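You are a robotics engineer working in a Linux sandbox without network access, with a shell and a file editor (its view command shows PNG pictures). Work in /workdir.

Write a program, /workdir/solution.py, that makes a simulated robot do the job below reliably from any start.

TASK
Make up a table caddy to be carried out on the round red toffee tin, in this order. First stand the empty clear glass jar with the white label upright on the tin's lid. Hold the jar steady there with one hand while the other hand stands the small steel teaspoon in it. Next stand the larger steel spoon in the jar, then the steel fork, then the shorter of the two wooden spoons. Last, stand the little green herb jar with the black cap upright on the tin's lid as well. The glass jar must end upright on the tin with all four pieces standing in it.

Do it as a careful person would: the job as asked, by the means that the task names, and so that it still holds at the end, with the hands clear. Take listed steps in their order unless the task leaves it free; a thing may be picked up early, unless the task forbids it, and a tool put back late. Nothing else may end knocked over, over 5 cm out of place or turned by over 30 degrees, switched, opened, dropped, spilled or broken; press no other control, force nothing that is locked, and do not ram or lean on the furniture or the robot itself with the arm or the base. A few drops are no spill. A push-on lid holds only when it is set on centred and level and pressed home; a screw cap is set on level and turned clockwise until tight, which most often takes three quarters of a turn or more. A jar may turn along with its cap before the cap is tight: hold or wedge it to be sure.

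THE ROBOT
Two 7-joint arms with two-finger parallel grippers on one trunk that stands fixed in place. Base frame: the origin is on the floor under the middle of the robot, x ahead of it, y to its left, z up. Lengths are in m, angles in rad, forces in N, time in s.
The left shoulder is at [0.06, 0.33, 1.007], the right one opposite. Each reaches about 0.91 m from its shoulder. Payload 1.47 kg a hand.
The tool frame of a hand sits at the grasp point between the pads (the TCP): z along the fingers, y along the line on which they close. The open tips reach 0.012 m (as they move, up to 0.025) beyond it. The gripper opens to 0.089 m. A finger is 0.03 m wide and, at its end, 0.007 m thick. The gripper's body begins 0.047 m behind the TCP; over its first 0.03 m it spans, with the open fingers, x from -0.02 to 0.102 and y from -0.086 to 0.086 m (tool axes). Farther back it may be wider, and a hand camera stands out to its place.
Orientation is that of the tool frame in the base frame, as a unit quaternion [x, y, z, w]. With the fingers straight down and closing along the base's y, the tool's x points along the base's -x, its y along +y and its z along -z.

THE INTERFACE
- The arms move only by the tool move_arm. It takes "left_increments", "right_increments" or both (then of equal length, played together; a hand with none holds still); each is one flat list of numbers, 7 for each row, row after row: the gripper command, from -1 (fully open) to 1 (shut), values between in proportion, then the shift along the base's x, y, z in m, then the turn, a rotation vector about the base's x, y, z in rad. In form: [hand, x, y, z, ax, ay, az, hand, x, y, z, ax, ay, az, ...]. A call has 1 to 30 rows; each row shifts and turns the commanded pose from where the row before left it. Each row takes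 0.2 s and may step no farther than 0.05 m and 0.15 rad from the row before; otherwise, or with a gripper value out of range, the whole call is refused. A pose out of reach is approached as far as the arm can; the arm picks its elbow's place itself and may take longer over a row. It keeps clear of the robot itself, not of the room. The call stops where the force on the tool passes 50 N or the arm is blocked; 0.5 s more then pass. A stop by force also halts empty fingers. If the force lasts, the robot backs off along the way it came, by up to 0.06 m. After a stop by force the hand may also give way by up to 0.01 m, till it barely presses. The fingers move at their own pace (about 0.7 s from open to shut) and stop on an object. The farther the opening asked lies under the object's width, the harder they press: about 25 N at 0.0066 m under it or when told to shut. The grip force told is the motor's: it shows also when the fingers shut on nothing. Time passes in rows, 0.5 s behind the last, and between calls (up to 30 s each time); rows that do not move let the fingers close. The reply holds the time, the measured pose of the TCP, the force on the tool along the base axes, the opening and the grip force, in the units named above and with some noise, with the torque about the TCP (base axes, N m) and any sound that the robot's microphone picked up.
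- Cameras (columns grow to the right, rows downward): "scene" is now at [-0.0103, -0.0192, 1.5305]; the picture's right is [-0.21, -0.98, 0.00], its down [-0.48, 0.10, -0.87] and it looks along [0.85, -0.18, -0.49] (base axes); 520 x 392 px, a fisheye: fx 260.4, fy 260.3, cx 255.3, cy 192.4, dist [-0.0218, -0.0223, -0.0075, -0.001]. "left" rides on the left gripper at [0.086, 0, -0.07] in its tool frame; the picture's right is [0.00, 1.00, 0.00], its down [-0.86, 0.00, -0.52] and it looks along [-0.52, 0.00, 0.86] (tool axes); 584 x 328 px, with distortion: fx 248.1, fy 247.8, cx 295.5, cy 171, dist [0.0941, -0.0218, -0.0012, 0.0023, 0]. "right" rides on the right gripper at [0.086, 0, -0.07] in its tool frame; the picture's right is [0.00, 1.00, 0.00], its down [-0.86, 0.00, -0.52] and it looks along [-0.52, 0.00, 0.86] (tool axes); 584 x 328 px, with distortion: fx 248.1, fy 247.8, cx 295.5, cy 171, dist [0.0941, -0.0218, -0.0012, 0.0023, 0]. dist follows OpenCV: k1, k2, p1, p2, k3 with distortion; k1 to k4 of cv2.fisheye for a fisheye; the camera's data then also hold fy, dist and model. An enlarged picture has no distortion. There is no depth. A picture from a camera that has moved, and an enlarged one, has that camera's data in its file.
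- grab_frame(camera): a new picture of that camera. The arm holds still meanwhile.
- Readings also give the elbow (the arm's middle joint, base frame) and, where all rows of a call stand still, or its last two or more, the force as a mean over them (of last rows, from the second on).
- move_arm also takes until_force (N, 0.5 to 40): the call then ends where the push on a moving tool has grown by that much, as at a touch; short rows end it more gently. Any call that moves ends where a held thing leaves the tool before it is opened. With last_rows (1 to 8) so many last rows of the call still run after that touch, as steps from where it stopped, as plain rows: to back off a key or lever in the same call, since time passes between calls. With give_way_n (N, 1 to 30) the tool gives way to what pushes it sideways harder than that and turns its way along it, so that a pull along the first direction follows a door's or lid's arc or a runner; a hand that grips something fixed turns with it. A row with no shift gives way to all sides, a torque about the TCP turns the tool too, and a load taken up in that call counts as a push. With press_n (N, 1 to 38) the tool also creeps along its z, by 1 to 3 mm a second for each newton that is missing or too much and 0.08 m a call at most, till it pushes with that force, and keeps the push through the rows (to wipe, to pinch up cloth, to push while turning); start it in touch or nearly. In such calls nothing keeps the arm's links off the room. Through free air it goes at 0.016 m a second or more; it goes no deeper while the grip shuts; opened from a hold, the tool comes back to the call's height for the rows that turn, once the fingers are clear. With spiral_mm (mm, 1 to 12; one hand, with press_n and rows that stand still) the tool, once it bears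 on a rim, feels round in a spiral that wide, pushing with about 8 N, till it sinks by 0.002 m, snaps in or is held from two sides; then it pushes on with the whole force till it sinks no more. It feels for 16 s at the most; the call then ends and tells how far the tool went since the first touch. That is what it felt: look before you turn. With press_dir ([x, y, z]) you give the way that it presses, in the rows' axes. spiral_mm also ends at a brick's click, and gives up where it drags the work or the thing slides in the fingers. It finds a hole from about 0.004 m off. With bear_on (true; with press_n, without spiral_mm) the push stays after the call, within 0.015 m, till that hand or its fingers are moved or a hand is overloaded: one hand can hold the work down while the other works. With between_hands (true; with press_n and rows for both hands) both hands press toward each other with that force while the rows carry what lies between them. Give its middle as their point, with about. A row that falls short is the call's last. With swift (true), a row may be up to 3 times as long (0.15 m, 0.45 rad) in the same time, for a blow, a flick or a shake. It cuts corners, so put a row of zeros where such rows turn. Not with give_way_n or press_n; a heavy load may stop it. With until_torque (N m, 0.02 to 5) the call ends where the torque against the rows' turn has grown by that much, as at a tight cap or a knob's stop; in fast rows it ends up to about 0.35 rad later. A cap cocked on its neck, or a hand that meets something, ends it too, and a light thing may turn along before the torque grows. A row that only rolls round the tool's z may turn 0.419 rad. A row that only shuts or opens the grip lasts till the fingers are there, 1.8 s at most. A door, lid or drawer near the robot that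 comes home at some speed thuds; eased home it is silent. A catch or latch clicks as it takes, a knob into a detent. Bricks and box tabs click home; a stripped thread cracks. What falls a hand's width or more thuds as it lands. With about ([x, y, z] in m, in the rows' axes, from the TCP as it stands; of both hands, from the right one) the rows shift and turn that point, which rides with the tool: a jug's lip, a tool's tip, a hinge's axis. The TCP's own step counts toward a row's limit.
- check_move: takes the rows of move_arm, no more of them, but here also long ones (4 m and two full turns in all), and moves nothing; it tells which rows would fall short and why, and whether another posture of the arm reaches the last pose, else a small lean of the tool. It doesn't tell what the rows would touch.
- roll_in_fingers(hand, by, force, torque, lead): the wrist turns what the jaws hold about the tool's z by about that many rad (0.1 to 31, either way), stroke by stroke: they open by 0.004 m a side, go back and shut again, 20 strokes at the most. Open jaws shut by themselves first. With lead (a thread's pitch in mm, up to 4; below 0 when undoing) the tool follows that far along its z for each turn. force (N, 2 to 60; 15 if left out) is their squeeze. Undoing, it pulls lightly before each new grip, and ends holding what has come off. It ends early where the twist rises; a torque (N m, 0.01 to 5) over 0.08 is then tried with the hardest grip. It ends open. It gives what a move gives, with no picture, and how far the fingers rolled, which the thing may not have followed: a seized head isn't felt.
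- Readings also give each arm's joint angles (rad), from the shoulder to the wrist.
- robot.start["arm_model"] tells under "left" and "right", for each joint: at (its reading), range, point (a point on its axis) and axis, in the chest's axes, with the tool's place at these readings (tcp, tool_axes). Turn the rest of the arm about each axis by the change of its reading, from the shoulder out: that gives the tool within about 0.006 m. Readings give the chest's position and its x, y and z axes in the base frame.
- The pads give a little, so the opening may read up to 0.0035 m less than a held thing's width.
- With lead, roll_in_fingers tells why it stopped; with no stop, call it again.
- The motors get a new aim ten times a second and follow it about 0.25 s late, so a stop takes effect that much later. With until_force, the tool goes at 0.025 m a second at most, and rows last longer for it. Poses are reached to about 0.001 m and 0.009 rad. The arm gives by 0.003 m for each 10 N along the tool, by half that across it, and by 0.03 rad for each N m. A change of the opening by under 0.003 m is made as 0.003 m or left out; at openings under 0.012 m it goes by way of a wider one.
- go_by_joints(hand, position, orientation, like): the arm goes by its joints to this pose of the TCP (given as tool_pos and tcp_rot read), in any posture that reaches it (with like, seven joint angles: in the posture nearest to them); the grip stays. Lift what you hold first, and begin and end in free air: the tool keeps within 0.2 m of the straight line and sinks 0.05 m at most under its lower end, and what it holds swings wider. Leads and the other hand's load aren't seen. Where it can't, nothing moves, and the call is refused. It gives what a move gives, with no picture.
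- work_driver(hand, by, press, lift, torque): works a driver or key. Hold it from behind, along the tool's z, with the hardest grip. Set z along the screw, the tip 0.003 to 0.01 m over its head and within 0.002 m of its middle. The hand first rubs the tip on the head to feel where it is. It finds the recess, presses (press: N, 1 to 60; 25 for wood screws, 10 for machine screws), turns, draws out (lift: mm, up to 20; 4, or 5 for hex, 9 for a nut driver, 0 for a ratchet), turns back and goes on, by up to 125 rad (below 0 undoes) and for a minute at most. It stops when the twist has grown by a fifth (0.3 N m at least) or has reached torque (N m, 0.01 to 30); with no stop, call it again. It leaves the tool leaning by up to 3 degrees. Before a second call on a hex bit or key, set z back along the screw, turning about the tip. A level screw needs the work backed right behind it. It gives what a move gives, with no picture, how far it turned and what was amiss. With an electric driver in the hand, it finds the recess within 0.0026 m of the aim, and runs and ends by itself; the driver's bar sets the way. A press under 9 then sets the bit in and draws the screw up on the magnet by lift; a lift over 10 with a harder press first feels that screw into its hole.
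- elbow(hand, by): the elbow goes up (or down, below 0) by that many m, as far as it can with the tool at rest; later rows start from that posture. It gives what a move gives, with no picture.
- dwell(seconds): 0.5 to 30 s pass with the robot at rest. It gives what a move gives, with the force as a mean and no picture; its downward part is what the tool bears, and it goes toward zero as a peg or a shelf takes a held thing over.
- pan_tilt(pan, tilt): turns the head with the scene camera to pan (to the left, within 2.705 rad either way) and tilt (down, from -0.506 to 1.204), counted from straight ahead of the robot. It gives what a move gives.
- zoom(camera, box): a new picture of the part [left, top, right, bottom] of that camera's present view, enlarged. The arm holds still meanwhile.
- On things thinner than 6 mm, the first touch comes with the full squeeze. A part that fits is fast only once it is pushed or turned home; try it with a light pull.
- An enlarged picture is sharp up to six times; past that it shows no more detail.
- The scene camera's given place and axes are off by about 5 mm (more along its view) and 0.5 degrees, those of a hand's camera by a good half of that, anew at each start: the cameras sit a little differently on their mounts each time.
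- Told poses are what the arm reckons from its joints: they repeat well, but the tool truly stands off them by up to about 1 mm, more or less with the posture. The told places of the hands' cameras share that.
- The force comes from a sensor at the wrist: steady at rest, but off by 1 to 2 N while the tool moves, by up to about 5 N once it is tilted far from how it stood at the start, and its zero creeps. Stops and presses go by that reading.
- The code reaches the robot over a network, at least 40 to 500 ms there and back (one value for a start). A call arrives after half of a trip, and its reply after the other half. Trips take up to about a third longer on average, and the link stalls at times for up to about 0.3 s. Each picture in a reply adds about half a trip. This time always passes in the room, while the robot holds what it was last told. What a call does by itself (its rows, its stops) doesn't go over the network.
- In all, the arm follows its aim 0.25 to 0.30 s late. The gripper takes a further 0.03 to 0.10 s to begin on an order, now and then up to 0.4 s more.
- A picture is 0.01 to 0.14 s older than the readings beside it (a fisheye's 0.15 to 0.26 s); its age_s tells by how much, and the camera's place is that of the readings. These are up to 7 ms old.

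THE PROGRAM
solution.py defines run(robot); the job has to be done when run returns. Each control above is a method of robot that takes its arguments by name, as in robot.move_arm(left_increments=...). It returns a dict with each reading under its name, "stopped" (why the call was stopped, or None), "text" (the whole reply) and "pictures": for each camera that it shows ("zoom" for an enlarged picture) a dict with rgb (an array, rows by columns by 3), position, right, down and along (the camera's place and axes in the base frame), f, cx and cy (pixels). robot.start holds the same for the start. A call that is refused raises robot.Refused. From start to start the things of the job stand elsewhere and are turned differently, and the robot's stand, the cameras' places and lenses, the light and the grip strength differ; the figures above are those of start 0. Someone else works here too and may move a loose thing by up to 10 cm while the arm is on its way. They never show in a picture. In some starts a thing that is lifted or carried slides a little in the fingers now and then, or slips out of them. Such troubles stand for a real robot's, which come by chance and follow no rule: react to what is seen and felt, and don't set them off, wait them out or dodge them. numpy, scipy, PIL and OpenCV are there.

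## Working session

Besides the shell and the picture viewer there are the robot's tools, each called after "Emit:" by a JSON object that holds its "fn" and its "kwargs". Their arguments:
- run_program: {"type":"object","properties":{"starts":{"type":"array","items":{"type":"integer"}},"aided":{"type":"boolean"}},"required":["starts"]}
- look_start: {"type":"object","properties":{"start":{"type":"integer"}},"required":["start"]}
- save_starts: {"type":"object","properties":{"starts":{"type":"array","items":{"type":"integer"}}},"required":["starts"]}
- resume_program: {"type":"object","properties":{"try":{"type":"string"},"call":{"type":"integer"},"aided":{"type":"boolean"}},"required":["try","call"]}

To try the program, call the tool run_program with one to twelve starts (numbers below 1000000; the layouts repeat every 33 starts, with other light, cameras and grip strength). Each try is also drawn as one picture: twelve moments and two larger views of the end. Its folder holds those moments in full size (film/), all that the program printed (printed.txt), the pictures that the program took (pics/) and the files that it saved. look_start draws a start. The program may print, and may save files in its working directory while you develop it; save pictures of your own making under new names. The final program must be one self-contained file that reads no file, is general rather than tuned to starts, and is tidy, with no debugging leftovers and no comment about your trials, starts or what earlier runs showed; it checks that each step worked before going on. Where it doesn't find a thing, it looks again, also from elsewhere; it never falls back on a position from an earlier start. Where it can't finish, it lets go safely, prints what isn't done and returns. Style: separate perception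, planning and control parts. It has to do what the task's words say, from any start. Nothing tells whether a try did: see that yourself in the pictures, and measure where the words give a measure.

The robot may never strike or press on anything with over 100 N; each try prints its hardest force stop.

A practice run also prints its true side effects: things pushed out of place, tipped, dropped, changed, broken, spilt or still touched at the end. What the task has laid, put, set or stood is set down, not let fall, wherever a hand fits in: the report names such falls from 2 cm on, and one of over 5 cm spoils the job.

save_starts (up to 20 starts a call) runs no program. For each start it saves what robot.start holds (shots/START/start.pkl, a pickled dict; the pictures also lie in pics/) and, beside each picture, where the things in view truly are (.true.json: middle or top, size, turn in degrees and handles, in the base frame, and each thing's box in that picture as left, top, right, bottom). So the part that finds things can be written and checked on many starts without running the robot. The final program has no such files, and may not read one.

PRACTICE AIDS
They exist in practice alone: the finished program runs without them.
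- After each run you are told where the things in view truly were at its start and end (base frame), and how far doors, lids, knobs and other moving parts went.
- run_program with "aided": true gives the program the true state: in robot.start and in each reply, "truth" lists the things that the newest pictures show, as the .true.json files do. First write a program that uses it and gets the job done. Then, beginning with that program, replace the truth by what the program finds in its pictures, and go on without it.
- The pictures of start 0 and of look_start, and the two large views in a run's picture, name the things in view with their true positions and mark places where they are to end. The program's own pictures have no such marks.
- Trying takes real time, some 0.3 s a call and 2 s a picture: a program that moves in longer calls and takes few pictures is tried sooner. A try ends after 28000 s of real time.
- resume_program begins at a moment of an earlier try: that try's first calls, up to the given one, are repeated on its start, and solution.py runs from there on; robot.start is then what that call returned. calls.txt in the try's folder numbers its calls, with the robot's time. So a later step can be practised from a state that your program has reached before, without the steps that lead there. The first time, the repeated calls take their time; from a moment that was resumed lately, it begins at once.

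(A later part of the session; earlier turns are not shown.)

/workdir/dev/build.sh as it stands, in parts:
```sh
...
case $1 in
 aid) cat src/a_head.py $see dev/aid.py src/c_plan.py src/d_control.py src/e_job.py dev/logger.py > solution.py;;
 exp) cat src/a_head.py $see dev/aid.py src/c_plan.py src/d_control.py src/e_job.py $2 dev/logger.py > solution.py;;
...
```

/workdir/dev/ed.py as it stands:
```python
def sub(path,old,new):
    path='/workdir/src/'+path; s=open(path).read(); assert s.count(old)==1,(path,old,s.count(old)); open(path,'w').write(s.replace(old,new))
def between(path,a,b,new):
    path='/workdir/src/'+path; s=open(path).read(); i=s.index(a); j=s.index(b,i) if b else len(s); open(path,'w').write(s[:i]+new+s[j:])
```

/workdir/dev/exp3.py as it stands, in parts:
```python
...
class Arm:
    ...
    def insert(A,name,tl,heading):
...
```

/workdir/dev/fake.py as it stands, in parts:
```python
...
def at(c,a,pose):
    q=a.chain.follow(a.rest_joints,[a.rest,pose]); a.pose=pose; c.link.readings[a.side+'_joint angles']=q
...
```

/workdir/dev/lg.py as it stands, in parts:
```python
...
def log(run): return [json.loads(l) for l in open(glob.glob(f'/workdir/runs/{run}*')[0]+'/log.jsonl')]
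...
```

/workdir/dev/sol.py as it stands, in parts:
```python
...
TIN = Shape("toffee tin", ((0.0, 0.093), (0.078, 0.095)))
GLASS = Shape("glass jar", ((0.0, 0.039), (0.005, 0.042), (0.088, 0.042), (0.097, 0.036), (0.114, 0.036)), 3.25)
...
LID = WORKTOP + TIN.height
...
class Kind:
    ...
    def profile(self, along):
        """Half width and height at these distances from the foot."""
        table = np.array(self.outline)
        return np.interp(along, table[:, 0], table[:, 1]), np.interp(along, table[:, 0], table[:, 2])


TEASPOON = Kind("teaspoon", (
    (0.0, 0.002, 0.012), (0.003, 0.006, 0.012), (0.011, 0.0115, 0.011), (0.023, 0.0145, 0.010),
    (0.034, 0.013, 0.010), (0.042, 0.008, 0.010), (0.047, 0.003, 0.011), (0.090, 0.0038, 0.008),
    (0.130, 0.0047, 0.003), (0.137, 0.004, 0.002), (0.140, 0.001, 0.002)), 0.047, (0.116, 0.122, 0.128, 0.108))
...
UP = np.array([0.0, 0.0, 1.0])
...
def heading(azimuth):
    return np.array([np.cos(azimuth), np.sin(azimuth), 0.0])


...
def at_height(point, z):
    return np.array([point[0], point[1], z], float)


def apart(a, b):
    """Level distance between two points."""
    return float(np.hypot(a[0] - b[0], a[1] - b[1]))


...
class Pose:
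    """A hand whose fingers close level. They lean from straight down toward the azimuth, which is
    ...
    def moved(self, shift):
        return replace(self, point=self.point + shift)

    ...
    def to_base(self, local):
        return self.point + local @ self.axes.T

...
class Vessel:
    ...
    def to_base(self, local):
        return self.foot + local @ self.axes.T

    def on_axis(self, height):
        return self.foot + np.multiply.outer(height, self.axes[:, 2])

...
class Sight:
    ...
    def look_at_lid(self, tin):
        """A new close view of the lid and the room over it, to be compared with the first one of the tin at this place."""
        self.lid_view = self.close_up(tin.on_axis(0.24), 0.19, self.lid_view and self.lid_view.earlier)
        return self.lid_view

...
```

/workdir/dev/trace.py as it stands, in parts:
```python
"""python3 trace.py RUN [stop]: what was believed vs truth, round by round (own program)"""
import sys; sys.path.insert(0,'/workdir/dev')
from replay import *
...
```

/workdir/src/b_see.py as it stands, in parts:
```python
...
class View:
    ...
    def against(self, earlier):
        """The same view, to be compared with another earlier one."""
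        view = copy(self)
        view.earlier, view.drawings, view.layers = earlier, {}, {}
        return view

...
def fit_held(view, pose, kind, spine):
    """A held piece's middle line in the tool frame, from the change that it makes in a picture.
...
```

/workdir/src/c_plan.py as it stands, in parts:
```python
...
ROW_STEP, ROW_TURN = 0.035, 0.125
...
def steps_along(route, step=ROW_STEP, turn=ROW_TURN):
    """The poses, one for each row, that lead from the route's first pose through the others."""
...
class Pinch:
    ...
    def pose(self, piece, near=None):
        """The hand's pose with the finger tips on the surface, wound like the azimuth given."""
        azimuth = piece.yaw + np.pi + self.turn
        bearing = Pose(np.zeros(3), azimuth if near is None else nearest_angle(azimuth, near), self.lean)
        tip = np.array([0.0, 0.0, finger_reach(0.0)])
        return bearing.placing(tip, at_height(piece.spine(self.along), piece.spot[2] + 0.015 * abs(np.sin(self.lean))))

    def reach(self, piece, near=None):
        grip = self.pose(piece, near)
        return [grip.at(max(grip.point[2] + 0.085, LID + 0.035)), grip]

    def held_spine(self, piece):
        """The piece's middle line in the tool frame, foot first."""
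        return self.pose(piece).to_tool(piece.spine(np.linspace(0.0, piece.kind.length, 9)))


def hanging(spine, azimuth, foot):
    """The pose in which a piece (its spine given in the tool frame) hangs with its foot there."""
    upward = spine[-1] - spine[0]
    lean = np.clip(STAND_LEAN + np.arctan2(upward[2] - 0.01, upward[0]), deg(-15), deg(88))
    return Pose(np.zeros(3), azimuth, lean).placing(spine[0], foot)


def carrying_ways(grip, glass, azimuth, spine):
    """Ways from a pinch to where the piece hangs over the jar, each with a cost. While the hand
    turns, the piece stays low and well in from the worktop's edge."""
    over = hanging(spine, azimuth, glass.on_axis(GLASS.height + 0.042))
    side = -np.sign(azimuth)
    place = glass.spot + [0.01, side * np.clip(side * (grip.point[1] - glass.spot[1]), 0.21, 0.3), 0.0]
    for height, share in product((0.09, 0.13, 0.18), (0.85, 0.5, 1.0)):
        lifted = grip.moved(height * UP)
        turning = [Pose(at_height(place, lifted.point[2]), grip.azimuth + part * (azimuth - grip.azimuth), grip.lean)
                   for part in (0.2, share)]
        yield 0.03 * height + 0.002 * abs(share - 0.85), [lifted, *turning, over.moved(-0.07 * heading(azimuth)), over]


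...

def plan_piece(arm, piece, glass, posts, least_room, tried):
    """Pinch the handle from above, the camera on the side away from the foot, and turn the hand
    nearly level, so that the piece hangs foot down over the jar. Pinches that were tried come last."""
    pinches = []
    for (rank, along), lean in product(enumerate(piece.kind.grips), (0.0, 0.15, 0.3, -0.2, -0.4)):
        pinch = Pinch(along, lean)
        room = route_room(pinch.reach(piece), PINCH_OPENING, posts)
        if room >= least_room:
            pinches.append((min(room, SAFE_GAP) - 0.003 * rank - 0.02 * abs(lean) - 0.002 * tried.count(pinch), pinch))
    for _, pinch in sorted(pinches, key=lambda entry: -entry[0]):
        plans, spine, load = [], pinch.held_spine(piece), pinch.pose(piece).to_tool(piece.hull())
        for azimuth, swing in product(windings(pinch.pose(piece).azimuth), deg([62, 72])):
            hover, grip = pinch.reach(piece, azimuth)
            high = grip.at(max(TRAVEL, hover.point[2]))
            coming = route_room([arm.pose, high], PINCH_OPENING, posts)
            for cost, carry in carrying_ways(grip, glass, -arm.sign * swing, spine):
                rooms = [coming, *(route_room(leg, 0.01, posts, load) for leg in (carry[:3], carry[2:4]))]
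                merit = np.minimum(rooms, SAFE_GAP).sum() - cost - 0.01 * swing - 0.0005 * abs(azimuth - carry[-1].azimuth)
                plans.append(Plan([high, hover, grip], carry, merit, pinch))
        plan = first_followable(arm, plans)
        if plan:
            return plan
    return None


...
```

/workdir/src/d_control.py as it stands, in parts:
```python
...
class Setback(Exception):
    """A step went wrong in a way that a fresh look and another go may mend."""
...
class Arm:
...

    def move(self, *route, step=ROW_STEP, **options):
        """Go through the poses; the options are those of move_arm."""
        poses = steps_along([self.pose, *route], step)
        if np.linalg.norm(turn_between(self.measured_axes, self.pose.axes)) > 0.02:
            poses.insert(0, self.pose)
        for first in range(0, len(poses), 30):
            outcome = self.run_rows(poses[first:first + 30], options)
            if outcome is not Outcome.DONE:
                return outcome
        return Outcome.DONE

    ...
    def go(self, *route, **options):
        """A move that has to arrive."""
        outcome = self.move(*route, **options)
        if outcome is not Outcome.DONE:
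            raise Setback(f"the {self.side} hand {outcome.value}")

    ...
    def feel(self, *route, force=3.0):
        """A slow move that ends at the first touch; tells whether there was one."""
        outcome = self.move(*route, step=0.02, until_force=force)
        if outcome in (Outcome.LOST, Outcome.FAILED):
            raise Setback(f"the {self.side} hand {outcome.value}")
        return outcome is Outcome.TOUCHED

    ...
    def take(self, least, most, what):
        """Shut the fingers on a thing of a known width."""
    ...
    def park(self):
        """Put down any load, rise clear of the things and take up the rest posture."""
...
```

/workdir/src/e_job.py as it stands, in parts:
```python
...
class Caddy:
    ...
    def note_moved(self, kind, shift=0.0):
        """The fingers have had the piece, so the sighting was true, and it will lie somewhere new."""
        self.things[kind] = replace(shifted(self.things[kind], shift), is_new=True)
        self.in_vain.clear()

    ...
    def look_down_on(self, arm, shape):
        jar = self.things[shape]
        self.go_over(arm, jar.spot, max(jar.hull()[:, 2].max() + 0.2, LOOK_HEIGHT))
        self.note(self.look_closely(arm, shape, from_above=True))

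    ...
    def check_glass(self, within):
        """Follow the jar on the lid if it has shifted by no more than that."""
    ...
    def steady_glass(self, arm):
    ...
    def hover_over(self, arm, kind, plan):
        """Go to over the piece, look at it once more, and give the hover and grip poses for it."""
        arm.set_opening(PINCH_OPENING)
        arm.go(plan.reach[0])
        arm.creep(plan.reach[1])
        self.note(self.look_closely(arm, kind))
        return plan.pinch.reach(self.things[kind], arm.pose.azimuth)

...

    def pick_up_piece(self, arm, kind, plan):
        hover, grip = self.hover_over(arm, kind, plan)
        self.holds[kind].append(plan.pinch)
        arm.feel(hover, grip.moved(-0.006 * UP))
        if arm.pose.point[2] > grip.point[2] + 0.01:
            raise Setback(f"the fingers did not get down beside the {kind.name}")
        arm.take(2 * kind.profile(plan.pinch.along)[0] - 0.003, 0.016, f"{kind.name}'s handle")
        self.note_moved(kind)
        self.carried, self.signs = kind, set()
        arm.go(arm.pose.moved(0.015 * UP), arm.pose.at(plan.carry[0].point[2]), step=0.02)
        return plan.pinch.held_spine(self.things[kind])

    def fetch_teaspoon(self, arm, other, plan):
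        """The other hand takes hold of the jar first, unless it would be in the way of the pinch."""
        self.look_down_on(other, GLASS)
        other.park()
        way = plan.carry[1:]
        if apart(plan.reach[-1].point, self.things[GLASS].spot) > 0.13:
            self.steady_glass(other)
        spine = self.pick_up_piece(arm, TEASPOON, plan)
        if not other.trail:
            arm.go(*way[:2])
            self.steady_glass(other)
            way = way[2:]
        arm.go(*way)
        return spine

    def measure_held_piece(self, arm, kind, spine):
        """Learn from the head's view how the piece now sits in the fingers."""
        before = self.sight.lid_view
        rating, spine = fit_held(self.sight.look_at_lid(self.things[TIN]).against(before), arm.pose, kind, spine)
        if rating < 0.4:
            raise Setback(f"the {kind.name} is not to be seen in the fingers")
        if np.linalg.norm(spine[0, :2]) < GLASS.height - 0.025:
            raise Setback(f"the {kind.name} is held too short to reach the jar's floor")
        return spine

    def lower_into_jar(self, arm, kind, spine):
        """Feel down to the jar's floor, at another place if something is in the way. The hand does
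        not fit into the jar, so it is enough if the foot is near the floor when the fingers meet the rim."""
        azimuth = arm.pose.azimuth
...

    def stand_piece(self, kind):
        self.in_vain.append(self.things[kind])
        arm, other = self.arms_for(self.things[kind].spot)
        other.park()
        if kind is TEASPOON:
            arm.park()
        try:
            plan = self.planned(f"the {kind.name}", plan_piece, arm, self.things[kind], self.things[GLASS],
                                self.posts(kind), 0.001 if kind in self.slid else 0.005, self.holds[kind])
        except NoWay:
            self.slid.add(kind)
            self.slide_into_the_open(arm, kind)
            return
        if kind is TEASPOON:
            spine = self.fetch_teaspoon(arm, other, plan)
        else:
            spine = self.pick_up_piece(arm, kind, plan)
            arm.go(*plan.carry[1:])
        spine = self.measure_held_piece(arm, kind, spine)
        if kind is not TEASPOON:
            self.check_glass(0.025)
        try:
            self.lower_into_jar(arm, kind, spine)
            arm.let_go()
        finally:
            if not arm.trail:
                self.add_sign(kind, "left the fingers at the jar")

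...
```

```bash
cd /workdir/dev; cp -r ../src /tmp/src_019; cat > /tmp/e1.py <<'EOF'
import sys; sys.path.insert(0,'/workdir/dev')
from ed import *
between('c_plan.py','def carrying_ways','def plan_piece','''def way_into_mouth(glass, azimuth, spine):
    """The way over the rim and down, till the piece's foot hangs just within the jar's mouth."""
    return [hanging(spine, azimuth, glass.on_axis(GLASS.height + rise) - back * heading(azimuth))
            for back, rise in ((0.07, 0.042), (0.0, 0.042), (0.004, -0.02))]


def way_to_floor(glass, azimuth, spine, aside):
    """The way on from the mouth. The foot goes down on the hand's side, so that the piece comes
    to lean away from the hand, clear of the next one."""
    axis = glass.spot + aside * heading(azimuth + np.pi / 2)
    return [hanging(spine, azimuth, axis - back * heading(azimuth) + height * UP)
            for back, height in ((0.004, GLASS.height - 0.02), (0.013, 0.06), (0.019, 0.0), (0.019, -0.025))]


def ways_to_tin(grip, glass, azimuth):
    """Ways from a pinch to beside the tin, each with a cost. While the hand turns toward the azimuth,
    the piece stays low and well in from the worktop's edge."""
    side = -np.sign(azimuth)
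    place = glass.spot + [0.01, side * np.clip(side * (grip.point[1] - glass.spot[1]), 0.21, 0.3), 0.0]
    for height, share in product((0.09, 0.13, 0.18), (0.85, 0.5, 1.0)):
        lifted = grip.moved(height * UP)
        turning = [Pose(at_height(place, lifted.point[2]), grip.azimuth + part * (azimuth - grip.azimuth), grip.lean)
                   for part in (0.2, share)]
        yield 0.03 * height + 0.002 * abs(share - 0.85), [lifted, *turning]


''')
sub('c_plan.py','''            for cost, carry in carrying_ways(grip, glass, -arm.sign * swing, spine):
                rooms''','''            for cost, way in ways_to_tin(grip, glass, -arm.sign * swing):
                carry = way + way_into_mouth(glass, -arm.sign * swing, spine)
                rooms''')
sub('d_control.py','''    def move(self, *route, step=ROW_STEP, **options):
        """Go through the poses; the options are those of move_arm."""
        poses = steps_along([self.pose, *route], step)''','''    def move(self, *route, step=ROW_STEP, turn=ROW_TURN, **options):
        """Go through the poses; the options are those of move_arm."""
        poses = steps_along([self.pose, *route], step, turn)''')
between('e_job.py','    def pick_up_piece','    def stand_piece','''    def pick_up_piece(self, arm, kind, plan):
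        """Pinch the piece and bring it to beside the tin. Gives its middle line in the tool frame."""
        hover, grip = self.hover_over(arm, kind, plan)
        self.holds[kind].append(plan.pinch)
        arm.feel(hover, grip.moved(-0.006 * UP))
        if arm.pose.point[2] > grip.point[2] + 0.01:
            raise Setback(f"the fingers did not get down beside the {kind.name}")
        arm.take(2 * kind.profile(plan.pinch.along)[0] - 0.003, 0.016, f"{kind.name}'s handle")
        self.note_moved(kind)
        self.carried, self.signs = kind, set()
        arm.go(arm.pose.moved(0.015 * UP), arm.pose.at(plan.carry[0].point[2]), step=0.02)
        arm.go(*plan.carry[1:3])
        return plan.pinch.held_spine(self.things[kind])

    def fetch_teaspoon(self, arm, other, plan):
        """The other hand takes hold of the jar first, unless it would be in the way of the pinch."""
        self.look_down_on(other, GLASS)
        other.park()
        if apart(plan.reach[-1].point, self.things[GLASS].spot) > 0.13:
            self.steady_glass(other)
        spine = self.pick_up_piece(arm, TEASPOON, plan)
        if not other.trail:
            self.steady_glass(other)
        return spine

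    def look_at_glass(self, other):
        """A new view of the lid. The jar should be about where it was, unless the other hand holds it."""
        view = self.sight.look_at_lid(self.things[TIN])
        if not other.trail:
            self.check_glass(0.025)
        return view

    def bring_to_mouth(self, arm, other, kind, azimuth, spine):
        """Raise the piece and put its foot into the jar's mouth, in one move. Gives its middle line
        as the head then sees it in the fingers."""
        before = self.look_at_glass(other)
        arm.go(*way_into_mouth(self.things[GLASS], azimuth, spine), step=0.044, turn=0.14)
        rating, spine = fit_held(self.look_at_glass(other).against(before), arm.pose, kind, spine)
        if rating < 0.4:
            raise Setback(f"the {kind.name} is not to be seen in the fingers")
        if np.linalg.norm(spine[0, :2]) < GLASS.height - 0.025:
            raise Setback(f"the {kind.name} is held too short to reach the jar's floor")
        if apart(arm.pose.to_base(spine[0]), self.things[GLASS].spot) > 0.034:
            raise Setback(f"the {kind.name} has missed the jar's mouth")
        return spine

    def lower_into_jar(self, arm, kind, spine):
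        """Feel down to the jar's floor, at another place if something is in the way. The hand does
        not fit into the jar, so it is enough if the foot is near the floor when the fingers meet the rim."""
        azimuth = arm.pose.azimuth
        arm.way_out = -0.05 * heading(azimuth) + 0.02 * UP
        for aside in (0.0, 0.01, -0.01):
            way = way_to_floor(self.things[GLASS], azimuth, spine, aside)
            if aside:
                arm.go(way[0], step=0.015)
            arm.feel(*way[1:])
            is_at_rim = arm.pose.point[2] < LID + GLASS.height + 0.028
            if arm.pose.to_base(spine[0])[2] < LID + (0.042 if is_at_rim else 0.03):
                return
        raise Setback(f"the {kind.name} did not go down to the jar's floor")

''')
between('e_job.py','''        if kind is TEASPOON:
            spine = self.fetch''','        try:\n            self.lower_into','''        spine = self.fetch_teaspoon(arm, other, plan) if kind is TEASPOON else self.pick_up_piece(arm, kind, plan)
        spine = self.bring_to_mouth(arm, other, kind, plan.carry[-1].azimuth, spine)
''')
EOF
python3 /tmp/e1.py; ./build.sh log; cat fake.py | head -70; python3 trace.py 019_start115 2>&1 | head -30
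```

```text
"""kinematic stand-in for the robot: checks planning on all layouts offline"""
import sys,time
from common import *
import sol
from sol import *
from data import true
class Fake:
    class Refused(Exception): pass
    def __init__(s,n):
        s.start=start(n); s.T=truth(n)
        salt=np.array(s.T['short wooden spoon']['centre'])-[0.39,0.2,0.916]; s.off=salt
        s.T['salt canister']={'name':'salt canister','centre':(np.array([0.678,-0.062,0.981])+salt).tolist(),'yaw':0,'foot_top_z':[0.91,1.05]}
        s.start['truth']=list(s.T.values())
def setup(n):
    F=Fake(n); c=Caddy(F); S=c.sight
    for a in (c.left,c.right): a.pose=a.rest; c.link.readings[a.side+'_joint angles']=a.rest_joints
    c.things={w:true(dict(T=F.T),w) for w in (TIN,SALT,*STEPS)}
    def is_free(P):
        x,y=(P-F.off)[:,:2].T; return (x>0.37)&(y>-0.215)&(y<0.45)&(x<np.where(y<-0.12,0.76,0.57))
    c.things[Rim.what]=Rim(np.array([0.6,-0.242+F.off[1],0.91]))
    S.is_free=is_free; return F,c,S
def at(c,a,pose):
    q=a.chain.follow(a.rest_joints,[a.rest,pose]); a.pose=pose; c.link.readings[a.side+'_joint angles']=q
D=np.degrees
def plans(n):
    F,c,S=setup(n); T=c.things; out=[]; R=c.right
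    o=F.off; pot=[post(np.array([0.85,-0.175,0.91])+o,0.058,0.18),post(np.array([0.745,-0.047,0.91])+o,0.04,0.128)]+[post(np.array([0.81,-0.146,0.91])+o+t*heading(deg(-114)),0.008,0.3) for t in np.linspace(-0.034,0.034,7)]
    seat=glass_seat(T[TIN]); t0=time.time(); at(c,R,camera_over(T[GLASS].spot,0.36))
    p=plan_jar(R,T[GLASS],seat,deg([0,12,24,85,100]),c.posts(GLASS),[])
    if p: g=p.reach[-1]; out.append('gl %.0f>%.0f l%.0f h%.0f r%.0f pot%.0f v%d'%(D(g.azimuth),D(p.carry[-1].azimuth),D(g.lean),(g.point[2]-0.91)*1e3,1e3*route_room(p.reach,FULL_OPENING,c.posts(GLASS)),1e3*route_room(p.reach+p.carry,FULL_OPENING,pot),len(p.carry)))
    else: out.append('glass NONE')
    T[GLASS]=Vessel(GLASS,seat,p.carry[-1].azimuth if p else 0); at(c,R,R.rest)
    if not plan_steadying(c.left,T[GLASS]): out.append('NOHOLD')
    for k in KINDS:
        pc=T[k]; a=c.arms_for(pc.spot)[0]; at(c,a,a.rest); lk=plan_look(a,pc.spot,LOOK_HEIGHT,c.posts())
        if lk is None: out.append('NOLOOK')
        elif lk.merit<0.018: out.append('look%.0f'%(1e3*lk.reach[-1].point[2]))
        if k is not TEASPOON and lk: at(c,a,lk.reach[-1])
        p=plan_piece(a,pc,T[GLASS],c.posts(k),0.005,[]); txt=k.name[:2]
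        if p is None:
            sl=plan_slide(a,pc,c.posts(k),S.is_free)
            if sl:
                sh=sl.carry[0].point-sl.reach[-1].point; pc=T[k]=shifted(pc,sh); txt+='>%.0f,%.0f'%(sh[0]*1e3,sh[1]*1e3); p=plan_piece(a,pc,T[GLASS],c.posts(k),0.001,[])
            else: txt+=' NOSLIDE'
        out.append(txt+(' NONE' if p is None else '%s m%.0f h%.0f a%.0f>%.0f>%.0f'%(' L%.0f'%(100*p.pinch.lean) if p.pinch.lean else '',p.merit*1e3+12,(p.carry[0].point[2]-p.reach[-1].point[2])*100,*D([p.carry[i].azimuth for i in (0,2,4)]))))
        del T[k]; c.in_jar.append(k)
    at(c,R,R.rest); seat=herb_seat(T[TIN],T[GLASS],-1)
    p=plan_jar(R,T[HERB],seat,azimuth_of(T[GLASS].spot-seat)+deg([0,15,-15]),c.posts(HERB),[])
    out.append('he '+('NONE' if p is None else '%.0f>%.0f l%.0f h%.0f m%.0f'%(D(p.reach[-1].azimuth),D(p.carry[-1].azimuth),D(p.carry[-1].lean),(p.reach[-1].point[2]-0.91)*1e3,p.merit*1e3)))
    print(n,'|'.join(out),'%.0fs'%(time.time()-t0))
if __name__=='__main__':
    for n in (map(int,sys.argv[1:]) if sys.argv[1:] else range(33)): plans(n)
21 STEP glass jar
41 STEP teaspoon
43   fit teasp ok2 15.7
44   slide
56 STEP teaspoon
59   fit teaspoon(0.732 0.054 0.91|246) TRUE(0.531 -0.132 0.92|1) 4.3
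67   fit teaspoon(0.685 0.073 0.91|241) TRUE(0.531 -0.132 0.92|1) 6.4
69   fit teaspoon(0.585 -0.054 0.91|197) TRUE(0.531 -0.132 0.92|1) -1.3
81   fit teaspoon(0.742 0.038 0.91|347) TRUE(0.531 -0.132 0.92|1) 8.3
82   slide
Setback: there is no way to the teaspoon.
85 STEP teaspoon
92   fit teaspoon(0.700 0.071 0.91|226) TRUE(0.531 -0.132 0.92|1) 5.5
94   fit teaspoon(0.732 0.040 0.91|346) TRUE(0.531 -0.132 0.92|1) 12.0
95   slide
Setback: there is no way to the teaspoon.
98 STEP teaspoon
117   fit teasp ok1 14.4
118   slide
130 STEP teaspoon
133   fit teasp ok5 18.7
135   fit teasp ok3 17.8
165 STEP spoon
167   fit spoon ok3 37.1
186 STEP fork
189   fit fork ok3 20.6
210 STEP short wooden spoon
213   fit short ok3 28.9
230 STEP herb jar
The caddy is made up.
```

```bash
cd /workdir/dev; python3 lg.py 019_start115 40 60 teaspoon "tin of toffees"; python3 lg.py 019_start115 117 136 teaspoon; cat common.py | head -40; cat data.py
```

```text
40 zoom zoom<close_up [tin o [0.48, 0.02, 0.949] -90] [teasp [0.53, -0.13, 0.917] 0]
41 zoom zoom<close_up [tin o [0.48, 0.02, 0.949] -90] [teasp [0.53, -0.13, 0.917] 0]
42 move_a go<go_over t117 R(0.492 -0.129 1.167|   0 31) g88.8 F[-1, 1, 0]
43 zoom zoom<hand_view [tin o [0.48, 0.02, 0.949] -90] [teasp [0.53, -0.13, 0.917] 0]
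44 move_a park<stand_pie t126 R(0.330 -0.419 1.149|  -0 17) g88.8 F[0, 1, 0]
45 move_a set_openi<hover_ove t130 R(0.330 -0.420 1.149|  -0 17) g29.5 F[0, 1, 0]
46 move_a go<hover_ove t133 R(0.538 -0.130 1.116|  -0  0) g29.5 F[0, 0, 0]
47 move_a go<creep t137 R(0.540 -0.132 1.022|  -0 -0) g29.5 F[0, 0, 0]
48 zoom zoom<hand_view [tin o [0.48, 0.02, 0.949] -90] [teasp [0.53, -0.13, 0.917] 0]
49 move_a set_openi<slide_int t139 R(0.540 -0.132 1.022|  -0 -0) g0.0 F[0, 0, 0]
50 move_a feel<slide_int t144 R(0.536 -0.129 0.948|   1  0) g0.0 F[0, 0, 1] STOP stopped in row 6 (right hand
51 move_a slide_int<stand_pie t146 R(0.616 -0.129 0.940|   1  0) g0.0 F[0, 0, 1]
52 move_a park<clear_han t149 R(0.616 -0.129 1.114|   1  0) g0.0 F[0, 0, 0]
53 move_a park<clear_han t153 R(0.330 -0.421 1.150|   0 17) g0.0 F[0, 1, 0]
54 zoom zoom<close_up [tin o [0.48, 0.02, 0.949] -90] [teasp [0.531, -0.132, 0.917] 1]
55 zoom zoom<close_up [tin o [0.48, 0.02, 0.949] -90] [teasp [0.531, -0.132, 0.917] 1]
56 zoom zoom<close_up [tin o [0.48, 0.02, 0.949] -90] [teasp [0.531, -0.132, 0.917] 1]
57 move_a set_openi<go_over t156 R(0.330 -0.421 1.150|   0 17) g88.8 F[0, 1, 0]
58 move_a go<go_over t160 R(0.572 -0.129 1.167|  -0 31) g88.8 F[-1, 2, 0]
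59 zoom zoom<hand_view [tin o [0.48, 0.02, 0.949] -90] [teasp [0.531, -0.132, 0.917] 1]
117 zoom zoom<hand_view [teasp [0.531, -0.132, 0.917] 1]
118 move_a park<stand_pie t373 L(0.330 0.420 1.151|  -0 17) g88.8 F[1, 0, -1]
119 move_a set_openi<hover_ove t376 R(0.329 -0.420 1.151|   0 17) g29.5 F[-1, 1, 0]
120 move_a go<hover_ove t380 R(0.536 -0.134 1.116|  -1 -0) g29.5 F[0, 0, 0]
121 move_a go<creep t385 R(0.537 -0.132 1.022|  -1 -0) g29.5 F[0, 0, 0]
122 zoom zoom<hand_view [teasp [0.531, -0.132, 0.917] 1]
123 move_a set_openi<slide_int t387 R(0.537 -0.132 1.021|  -1 -0) g0.0 F[0, 0, 0]
124 move_a feel<slide_int t391 R(0.535 -0.133 0.948|   4  0) g0.0 F[0, 0, 1] STOP stopped in row 6 (right hand
125 move_a slide_int<stand_pie t394 R(0.616 -0.135 0.939|   4  0) g0.0 F[0, 0, 1]
126 move_a park<clear_han t397 R(0.616 -0.135 1.115|   4  0) g0.0 F[-1, 0, 0]
127 move_a park<clear_han t400 R(0.330 -0.420 1.150|   0 17) g0.0 F[-1, 1, 0]
128 zoom zoom<close_up [teasp [0.532, -0.142, 0.917] 10]
129 zoom zoom<close_up [teasp [0.532, -0.142, 0.917] 10]
130 zoom zoom<close_up [teasp [0.532, -0.142, 0.917] 10]
131 move_a set_openi<go_over t404 R(0.330 -0.420 1.150|   0 17) g88.8 F[-1, 1, 0]
132 move_a go<go_over t407 R(0.572 -0.136 1.165|  -1 31) g88.8 F[-1, 2, 0]
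133 zoom zoom<hand_view [teasp [0.532, -0.142, 0.917] 10]
134 move_a go<go_over t415 R(0.489 -0.142 1.166|   0 31) g88.8 F[-1, 2, 0]
135 zoom zoom<hand_view [teasp [0.532, -0.142, 0.917] 10]
import json,pickle,glob,numpy as np
def truth(s):
    d={}
    for c in ('scene','right','left'):
        for t in json.load(open(f'/workdir/shots/{s}/pics/000_{c}.true.json'))['things']:
            if 'centre' in t: d[t['name']]=t
    return d
def start(s): return pickle.load(open(f'/workdir/shots/{s}/start.pkl','rb'))
import cv2
from base import View
def load(path):
    p=json.load(open(path+'.json')); p['rgb']=cv2.imread(path+'.png')[:,:,::-1].copy(); return p
def ortho(v,c,half,z,res,hy=None):
    hy=hy or half
    xs=np.arange(half,-half,-res); ys=np.arange(hy,-hy,-res)
    X,Y=np.meshgrid(xs+c[0],ys+c[1],indexing='ij')
    uv=v.project(np.stack([X,Y,np.full_like(X,z)],-1)).astype(np.float32)
    return cv2.remap(v.rgb,uv[...,0],uv[...,1],cv2.INTER_LINEAR)
def show(name,*ims,fx=1):
    h=max(i.shape[0] for i in ims)
    ims=[np.dstack([i]*3) if i.ndim==2 else i for i in ims]
    im=np.hstack([np.pad(i,((0,h-i.shape[0]),(0,2),(0,0))) for i in ims])
    if fx!=1: im=cv2.resize(im,None,fx=fx,fy=fx,interpolation=cv2.INTER_CUBIC if fx>1 else cv2.INTER_AREA)
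    cv2.imwrite(name,im[:,:,::-1])
def sheet(name,ims,cols,fx=1):
    h=max(i.shape[0] for i in ims); w=max(i.shape[1] for i in ims)
    ims=[np.dstack([i]*3) if i.ndim==2 else i for i in ims]
    ims=[np.pad(i,((0,h-i.shape[0]+2),(0,w-i.shape[1]+2),(0,0))) for i in ims]
    while len(ims)%cols: ims.append(np.zeros_like(ims[0]))
    im=np.vstack([np.hstack(ims[k:k+cols]) for k in range(0,len(ims),cols)])
    if fx!=1: im=cv2.resize(im,None,fx=fx,fy=fx,interpolation=cv2.INTER_CUBIC if fx>1 else cv2.INTER_AREA)
    cv2.imwrite(name,im[:,:,::-1])
def pics(run):
    d=glob.glob(f'/workdir/runs/{run}*')[0]
    return [f[:-4] for f in sorted(glob.glob(d+'/pics/*.png'))]
"""all logged pictures as pinhole pictures with the truth known at that time"""
import sys,glob,pickle,os
from common import *
from lg import *
def pinhole(p):
    if p.get('dist') is None or p.get('model')=='fisheye': return p
    K=np.array([[p['f'],0,p['cx']],[0,p['fy'],p['cy']],[0,0,1]]); K2=np.array([[255.9,0,296.8],[0,255.9,169.8],[0,0,1]])
    m=cv2.initUndistortRectifyMap(K,np.array(p['dist'],float),None,K2,(584,327),cv2.CV_32FC2)[0]
    return dict(p,rgb=cv2.remap(p['rgb'],m,None,cv2.INTER_CUBIC,borderMode=cv2.BORDER_REPLICATE),f=255.9,fy=255.9,cx=296.8,cy=169.8,dist=None)
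def records(run):
    out=[]; T={}; byn={e['n']:(p,l) for e,p,l in shots(run)}
    for e in log(run):
        seen=set()
        for t in e.get('truth',[]):
            if 'centre' in t: T[t['name']]=t; seen.add(t['name'])
            elif 'top' in t: T[t['name']+' top']=t
        if e['n'] in byn:
            p,l=byn[e['n']]; out.append(dict(run=run,n=e['n'],cam=e['args']['camera'],box=e['args'].get('box'),path=p,fn=fn(e),T=dict(T),seen=seen,last={k:v for k,v in l.items() if k!='truth'}))
    return out
def pic(r): return pinhole(load(r['path']))
def runs(*pre): return [d.split('/')[-1] for p in pre for d in sorted(glob.glob(f'/workdir/runs/{p}*'))]
def allrec(*pre): return [r for run in runs(*pre) for r in records(run)]
import sol
from sol import *
NAMES={TIN:'tin of toffees',GLASS:'glass jar',HERB:'spice jar',SALT:'salt canister',**{k:k.name for k in KINDS}}
def true(r,w):
    t=r['T'].get(NAMES[w])
    if not t and w is SALT and 'salt lid' not in r['T']: t=dict(centre=np.array(truth(int(r['run'].split('start')[1])%33)['short wooden spoon']['centre'])+[0.288,-0.262,0],foot_top_z=[0.91],yaw=0)
    if not t and w is SALT and 'salt lid' in r['T']: t=dict(r['T']['salt lid'],foot_top_z=[0.91])
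    if not t: return None
    z=t['foot_top_z'][0]; spot=at_height(t['centre'],WORKTOP if z<0.96 else LID); yaw=deg(t['yaw'])
    if z>0.92 and not (abs(z-LID)<0.002 and isinstance(w,Shape)): return None
    if isinstance(w,Kind): return Piece(w,spot,yaw+(np.pi/2 if w.wooden else 0))
    if t.get('tilt',0)>60: return Vessel(w,spot,azimuth_of(np.array(t['centre'])-r['T']['glass jar top']['top']) if w is GLASS else yaw,True)
    return Vessel(w,spot,yaw)
def crop(v,things,half=0.07,size=300,centre=None):
    c=centre if centre is not None else things[0].spot+(things[0].shape.height/2*UP if isinstance(things[0],Vessel) else 0)
    uv=v.project(c); h=half*v.focal/v.to_camera(c)[2]; k=size/2/h
    im=cv2.warpAffine(v.rgb,np.float32([[k,0,size/2-k*uv[0]],[0,k,size/2-k*uv[1]]]),(size,size),flags=cv2.INTER_CUBIC)
    im=np.clip(im.astype(float)*120/max(np.percentile(im,70),20),0,255).astype(np.uint8)
    for t,col in zip(things,((0,255,255),(255,0,255),(255,255,0))):
        for nm,pt in parts_of(v,t,60).items():
            if nm in ('outline','rim','handle edge','head edge'):
                for p in v.project(pt[:,0]): cv2.circle(im,tuple(int(x) for x in np.round(((p-uv)*k+size/2)*16)),14,col,-1,cv2.LINE_AA,4)
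    return im
def tool(r):
    l=r['last']; s=r['cam']; return np.array(l[s+'_tool_pos']),Rotation.from_quat(l[s+'_tcp_rot']).as_matrix(),l[s+'_finger_gap']
def views(run):
    """calibrated views of a run (cached)"""
    f=f'/tmp/views/{run}.pkl'; os.makedirs('/tmp/views',exist_ok=True)
    if not os.path.exists(f):
        V=views0(run); head=None
        for r,v in V:
            if r['cam']=='scene' and head is None:
                t=true(r,TIN); g=best_of(sightings([v],t,[t.spot])).thing; a,b=[(x.spot+0.078*UP-v.place)/np.linalg.norm(x.spot+0.078*UP-v.place) for x in (g,t)]
                head=Rotation.from_rotvec(np.cross(a,b)).as_matrix()
            if r['cam']=='scene': v.axes=v.axes@head.T
            elif not r['box']: v.visible[:,:4]=v.visible[:,-6:]=v.visible[:3]=v.visible[-3:]=0
        pickle.dump([(r,v.place,v.axes,v.visible.astype(bool)) for r,v in V],open(f,'wb'))
    out=[]
    for r,p,A,vis in pickle.load(open(f,'rb')):
        v=View(pic(r)); v.place,v.axes,v.visible=p,A,vis.astype(np.float32); out.append((r,v))
        if r['cam']=='scene': v.box=r['box']; v.earlier=next(w for q,w in out if q['cam']=='scene' and q['box']==r['box'])
    return out
def views0(run):
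    C={'left':HandCamera(),'right':HandCamera()}; out=[]; R=records(run)
    for r in R:
        if r['cam']=='scene':
            if r['box']: out.append((r,View(pic(r))))
        elif r['box'] and r['box'][0]>0:
            v=View(pic(r)); c=C[r['cam']]; v.place=v.place+tool(r)[1]@c.OFFSETS[c.evidence.argmax()]; out.append((r,v))
        else:
            c=C[r['cam']]; out.append((r,c.view(pic(r),*tool(r),True))); r['off']=c.OFFSETS[c.evidence.argmax()]; r['ev']=c.evidence.max()
    return out
```

```bash
cd /workdir/dev; cat > /tmp/s3.py <<'EOF'
import sys; sys.path.insert(0,'/workdir/dev')
from lg import *
import os
NM=['teaspoon','spoon','fork','short wooden spoon']
for d in sorted(glob.glob('/workdir/runs/0*')):
    rn=os.path.basename(d)
    if len(sys.argv)>1 and rn<sys.argv[1]: continue
    try: L=log(rn)
    except Exception: continue
    for i,e in enumerate(L):
        if e['call']=='move_arm' and 'press_n' in e['args']:
            h='left' if 'left_increments' in e['args'] else 'right'
            if L[i+1:i+2] and 'press_n' in L[i+1]['args']: continue
            j=i-1
            while 'press_n' in L[j]['args']: j-=1
            p0=np.array(L[j][h+'_tool_pos']); p1=np.array(e[h+'_tool_pos'])
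            before={t['name']:t for x in L[:i] for t in x.get('truth',[]) if 'centre' in t}; after={}
            for x in L[i+1:i+12]:
                for t in x.get('truth',[]):
                    if 'centre' in t and x['pics']: after.setdefault(t['name'],t)
            k=min((k for k in NM if k in before),key=lambda k:np.linalg.norm(np.array(before[k]['centre'])-p0))
            b=before[k]; a=after.get(k); y=np.radians(b['yaw']+(90 if 'wood' in k else 0)); off=p0[:2]-b['centre'][:2]
            print(rn[:3]+'_'+rn[9:],e['n'],k[:4],'yaw%.0f'%b['yaw'],'at',(1e3*np.array([off@[np.cos(y),np.sin(y)],off@[-np.sin(y),np.cos(y)]])).round(),pose(L[j],h).split('|')[1].split(')')[0],'z%.3f>%.3f'%(p0[2],p1[2]),'plan',((p1-p0)[:2]*1e3).round(),'got',a and ((np.array(a['centre'])-b['centre'])[:2]*1e3).round(),a and '%.0f'%(a['yaw']-b['yaw']),'F',np.round(e[h+'_force']),e['args']['press_n'],e['args'][h+'_increments'])
EOF
python3 /tmp/s3.py
```

```text
007_11 35 teas yaw0 at [6. 0.]  -90  0 z0.947>0.947 plan [105. -27.] got [104. -25.] 2 F [-4.  1.  5.] 4.0 14
007_11 161 fork yaw-90 at [29.  1.]  -45 -0 z0.946>0.938 plan [46. 46.] got [0. 0.] 0 F [-0. -0.  0.] 4.0 9
007_11 173 fork yaw-90 at [29.  0.]  -45 -0 z0.946>0.938 plan [46. 45.] got [0. 0.] 0 F [-0.  0.  0.] 4.0 9
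007_11 185 fork yaw-90 at [30. -0.]  -45  0 z0.946>0.937 plan [46. 46.] got [0. 0.] 0 F [ 0.  0. -0.] 4.0 9
007_11 197 fork yaw-90 at [29. -1.]  -45 -0 z0.946>0.937 plan [46. 46.] got [0. 0.] 0 F [-0. -0. -0.] 4.0 9
007_11 209 fork yaw-90 at [29. -0.]  -45  0 z0.946>0.938 plan [46. 46.] got [0. 0.] 0 F [-0.  0.  0.] 4.0 9
007_11 221 fork yaw-90 at [30.  1.]  -45 -0 z0.946>0.937 plan [46. 47.] got [0. 0.] 0 F [-0.  0.  0.] 4.0 9
007_11 233 fork yaw-90 at [30.  1.]  -45 -0 z0.946>0.938 plan [45. 46.] got [0. 1.] 0 F [0. 0. 0.] 4.0 9
007_13 36 teas yaw0 at [7. 0.]  -90 -0 z0.947>0.947 plan [ 62. -16.] got [ 60. -14.] 2 F [-3.  0.  4.] 4.0 9
007_4 75 teas yaw-11 at [7. 1.]  -11  0 z0.948>0.943 plan [ 64. -13.] got [0. 0.] 0 F [0. 0. 1.] 4.0 9
007_4 89 teas yaw-11 at [6. 0.]  -11 -0 z0.948>0.942 plan [ 65. -12.] got [1. 1.] -1 F [-0.  0.  0.] 4.0 9
007_4 101 teas yaw-12 at [ 7. -1.]  -12 -0 z0.948>0.942 plan [ 65. -13.] got [ 0. -3.] 0 F [0. 0. 1.] 4.0 9
007_4 113 teas yaw-12 at [7. 1.]  -12  0 z0.948>0.946 plan [ 49. -11.] got [0. 2.] 0 F [0. 0. 0.] 4.0 7
007_4 163 fork yaw-90 at [10. -0.]  -45 -0 z0.947>0.935 plan [ 48. -82.] got [0. 0.] 0 F [-1.  2.  3.] 4.0 12
007_4 175 fork yaw-90 at [10.  0.]  -45 -0 z0.947>0.935 plan [ 48. -83.] got [0. 0.] 0 F [-0.  1.  2.] 4.0 12
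007_4 187 fork yaw-90 at [8. 0.]  -45  0 z0.947>0.935 plan [ 49. -83.] got [0. 0.] 0 F [-0.  1.  2.] 4.0 12
007_4 199 fork yaw-90 at [10. -1.]  -45  0 z0.947>0.935 plan [ 48. -83.] got [1. 0.] 0 F [-1.  1.  2.] 4.0 12
007_4 211 fork yaw-90 at [ 8. -1.]  -45 -0 z0.947>0.935 plan [ 49. -83.] got [0. 0.] 0 F [-0.  1.  3.] 4.0 12
007_4 223 fork yaw-90 at [10. -0.]  -45  0 z0.947>0.935 plan [ 48. -82.] got [0. 0.] 0 F [-1.  1.  3.] 4.0 12
007_4 235 fork yaw-90 at [ 9. -1.]  -45 -0 z0.947>0.935 plan [ 49. -82.] got [0. 0.] 0 F [-1.  2.  4.] 4.0 12
010_11 32 teas yaw0 at [ 8. -2.]  -90 -0 z0.947>0.947 plan [106. -26.] got [104. -25.] 2 F [-3. -0.  3.] 4.0 14
010_19 52 teas yaw0 at [8. 1.]  -90 -0 z0.947>0.947 plan [ 62. -17.] got [ 59. -15.] 2 F [-2.  0.  4.] 4.0 9
010_3 33 teas yaw-1 at [ 8. -0.]  -91 -0 z0.947>0.948 plan [ 45. -46.] got [ 41. -39.] 0 F [-2.  2.  4.] 4.0 9
012_3 48 teas yaw-1 at [ 3. -3.]  -92  0 z0.947>0.949 plan [ 42. -47.] got [ 37. -30.] 2 F [-4.  1.  7.] 4.0 9
012_3 119 teas yaw13 at [ 7. -1.]  -76 -0 z0.947>0.944 plan [ 3. 49.] got [-5. 27.] 14 F [0. 0. 0.] 4.0 7
015_11 48 teas yaw0 at [53. 31.]   -5 -0 z0.956>0.935 plan [95.  6.] got [0. 0.] 0 F [-1. -1.  2.] 4.0 12
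015_11 71 teas yaw0 at [52. 32.]  -53 -0 z0.935>0.935 plan [94.  1.] got [0. 0.] 0 F [-2.  0.  4.] 4.0 12
015_11 94 teas yaw0 at [52. 31.]  -56  0 z0.935>0.935 plan [94.  0.] got [0. 0.] 0 F [-2. -0.  3.] 4.0 12
015_11 111 teas yaw0 at [6. 3.]  -90  0 z0.947>0.947 plan [ 68. -40.] got [ 66. -38.] 2 F [-3.  2.  4.] 4.0 11
015_13 49 teas yaw1 at [-84. -18.]   -1  0 z0.935>0.934 plan [ 43. -26.] got [0. 0.] 0 F [-2.  2.  4.] 4.0 7
015_19 50 teas yaw0 at [10.  5.]    1 -0 z0.948>0.948 plan [ 42. -25.] got [ 30. -20.] 0 F [-2.  1.  4.] 4.0 7
015_72 49 teas yaw0 at [ 7. -1.]    0  0 z0.948>0.948 plan [ 62. -18.] got [ 38. -14.] 0 F [-2.  1.  3.] 4.0 9
016_11 50 teas yaw0 at [5. 2.]  -90  0 z0.947>0.947 plan [121. -28.] got [119. -27.] 2 F [-3.  0.  5.] 4.0 16
016_19 52 teas yaw0 at [10.  5.]    0  0 z0.948>0.948 plan [ 42. -26.] got [ 30. -22.] 0 F [-1.  2.  4.] 4.0 7
016_3 51 teas yaw-1 at [ 4. -2.]  -92  0 z0.947>0.946 plan [ 43. -49.] got [ 39. -48.] -9 F [0. 0. 0.] 4.0 9
016_72 51 teas yaw0 at [ 5. -2.]  -90  0 z0.947>0.947 plan [ 62. -18.] got [ 58. -17.] 2 F [-3.  1.  4.] 4.0 9
016_72 96 teas yaw166 at [-25.   3.]  -60  0 z1.021>1.020 plan [ 36. -34.] got [  9. -11.] -1 F [-1.  0.  3.] 4.0 7
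016_72 130 teas yaw164 at [-8.  2.]  -60 -0 z1.023>1.014 plan [ 43. -25.] got [ 21. -17.] -3 F [-1.  0. -0.] 4.0 7
016_72 155 teas yaw161 at [  0. -11.]  -78 -0 z1.020>1.003 plan [ 51. -62.] got [ 3. -6.] -3 F [-0.  1.  0.] 4.0 10
016_72 173 teas yaw158 at [ 5. -5.]  -74 -0 z1.019>0.998 plan [ 62. -72.] got [ -3. -19.] -17 F [-0.  0.  0.] 4.0 12
016_72 217 teas yaw150 at [ 24. -13.]  -83  0 z1.018>1.002 plan [ 45. -66.] got [-2.  0.] 10 F [-0.  0. -0.] 4.0 10
017_101 51 teas yaw0 at [ 6. -2.]  -90  0 z0.947>0.948 plan [ 62. -19.] got [ 54. -15.] 1 F [-2.  1.  4.] 4.0 9
017_104 101 teas yaw0 at [ 7. -2.]  -90 -0 z0.947>0.947 plan [ 56. -34.] got [ 53. -31.] 1 F [-2.  1.  4.] 4.0 9
017_107 51 teas yaw0 at [ 7. -3.]  -91  0 z0.947>0.948 plan [ 42. -25.] got [ 35. -20.] 1 F [-2.  2.  4.] 4.0 7
017_108 50 teas yaw0 at [ 8. -2.]  -90 -0 z0.947>0.947 plan [ 80. -49.] got [ 77. -46.] 1 F [-2.  2.  4.] 4.0 12
018_100 52 teas yaw0 at [ 8. -2.]  -91  0 z0.947>0.947 plan [ 48. -13.] got [ 46. -12.] 2 F [-3.  0.  5.] 4.0 7
018_108 65 teas yaw0 at [ 7. -3.]  -89 -0 z0.948>0.947 plan [140.  -3.] got [139.  -2.] 0 F [-3.  0.  4.] 4.0 18
018_113 51 teas yaw0 at [ 8. -1.]  -90  0 z0.948>0.948 plan [79. -1.] got [78.  0.] 1 F [-3. -0.  4.] 4.0 11
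018_120 51 teas yaw0 at [ 7. -2.]  -89 -0 z0.947>0.947 plan [79.  0.] got [78.  0.] 1 F [-3.  0.  4.] 4.0 11
019_113 51 teas yaw0 at [ 7. -2.]  -90 -0 z0.948>0.948 plan [80.  1.] got [78.  1.] 1 F [-2. -0.  4.] 4.0 11
019_115 51 teas yaw0 at [6. 1.]    1  0 z0.948>0.940 plan [80.  0.] got [ 1. -2.] 1 F [-0. -0.  1.] 4.0 11
019_115 125 teas yaw1 at [ 4. -1.]    4  0 z0.948>0.939 plan [81. -2.] got [  1. -10.] 9 F [-0. -0.  1.] 4.0 11
019_124 50 teas yaw0 at [ 7. -2.]  -89 -0 z0.947>0.947 plan [79. -0.] got [78.  0.] 0 F [-3. -0.  5.] 4.0 10
019_132 51 teas yaw0 at [ 7. -2.]  -90  0 z0.947>0.947 plan [79.  0.] got [77.  1.] 0 F [-3.  0.  5.] 4.0 11
```

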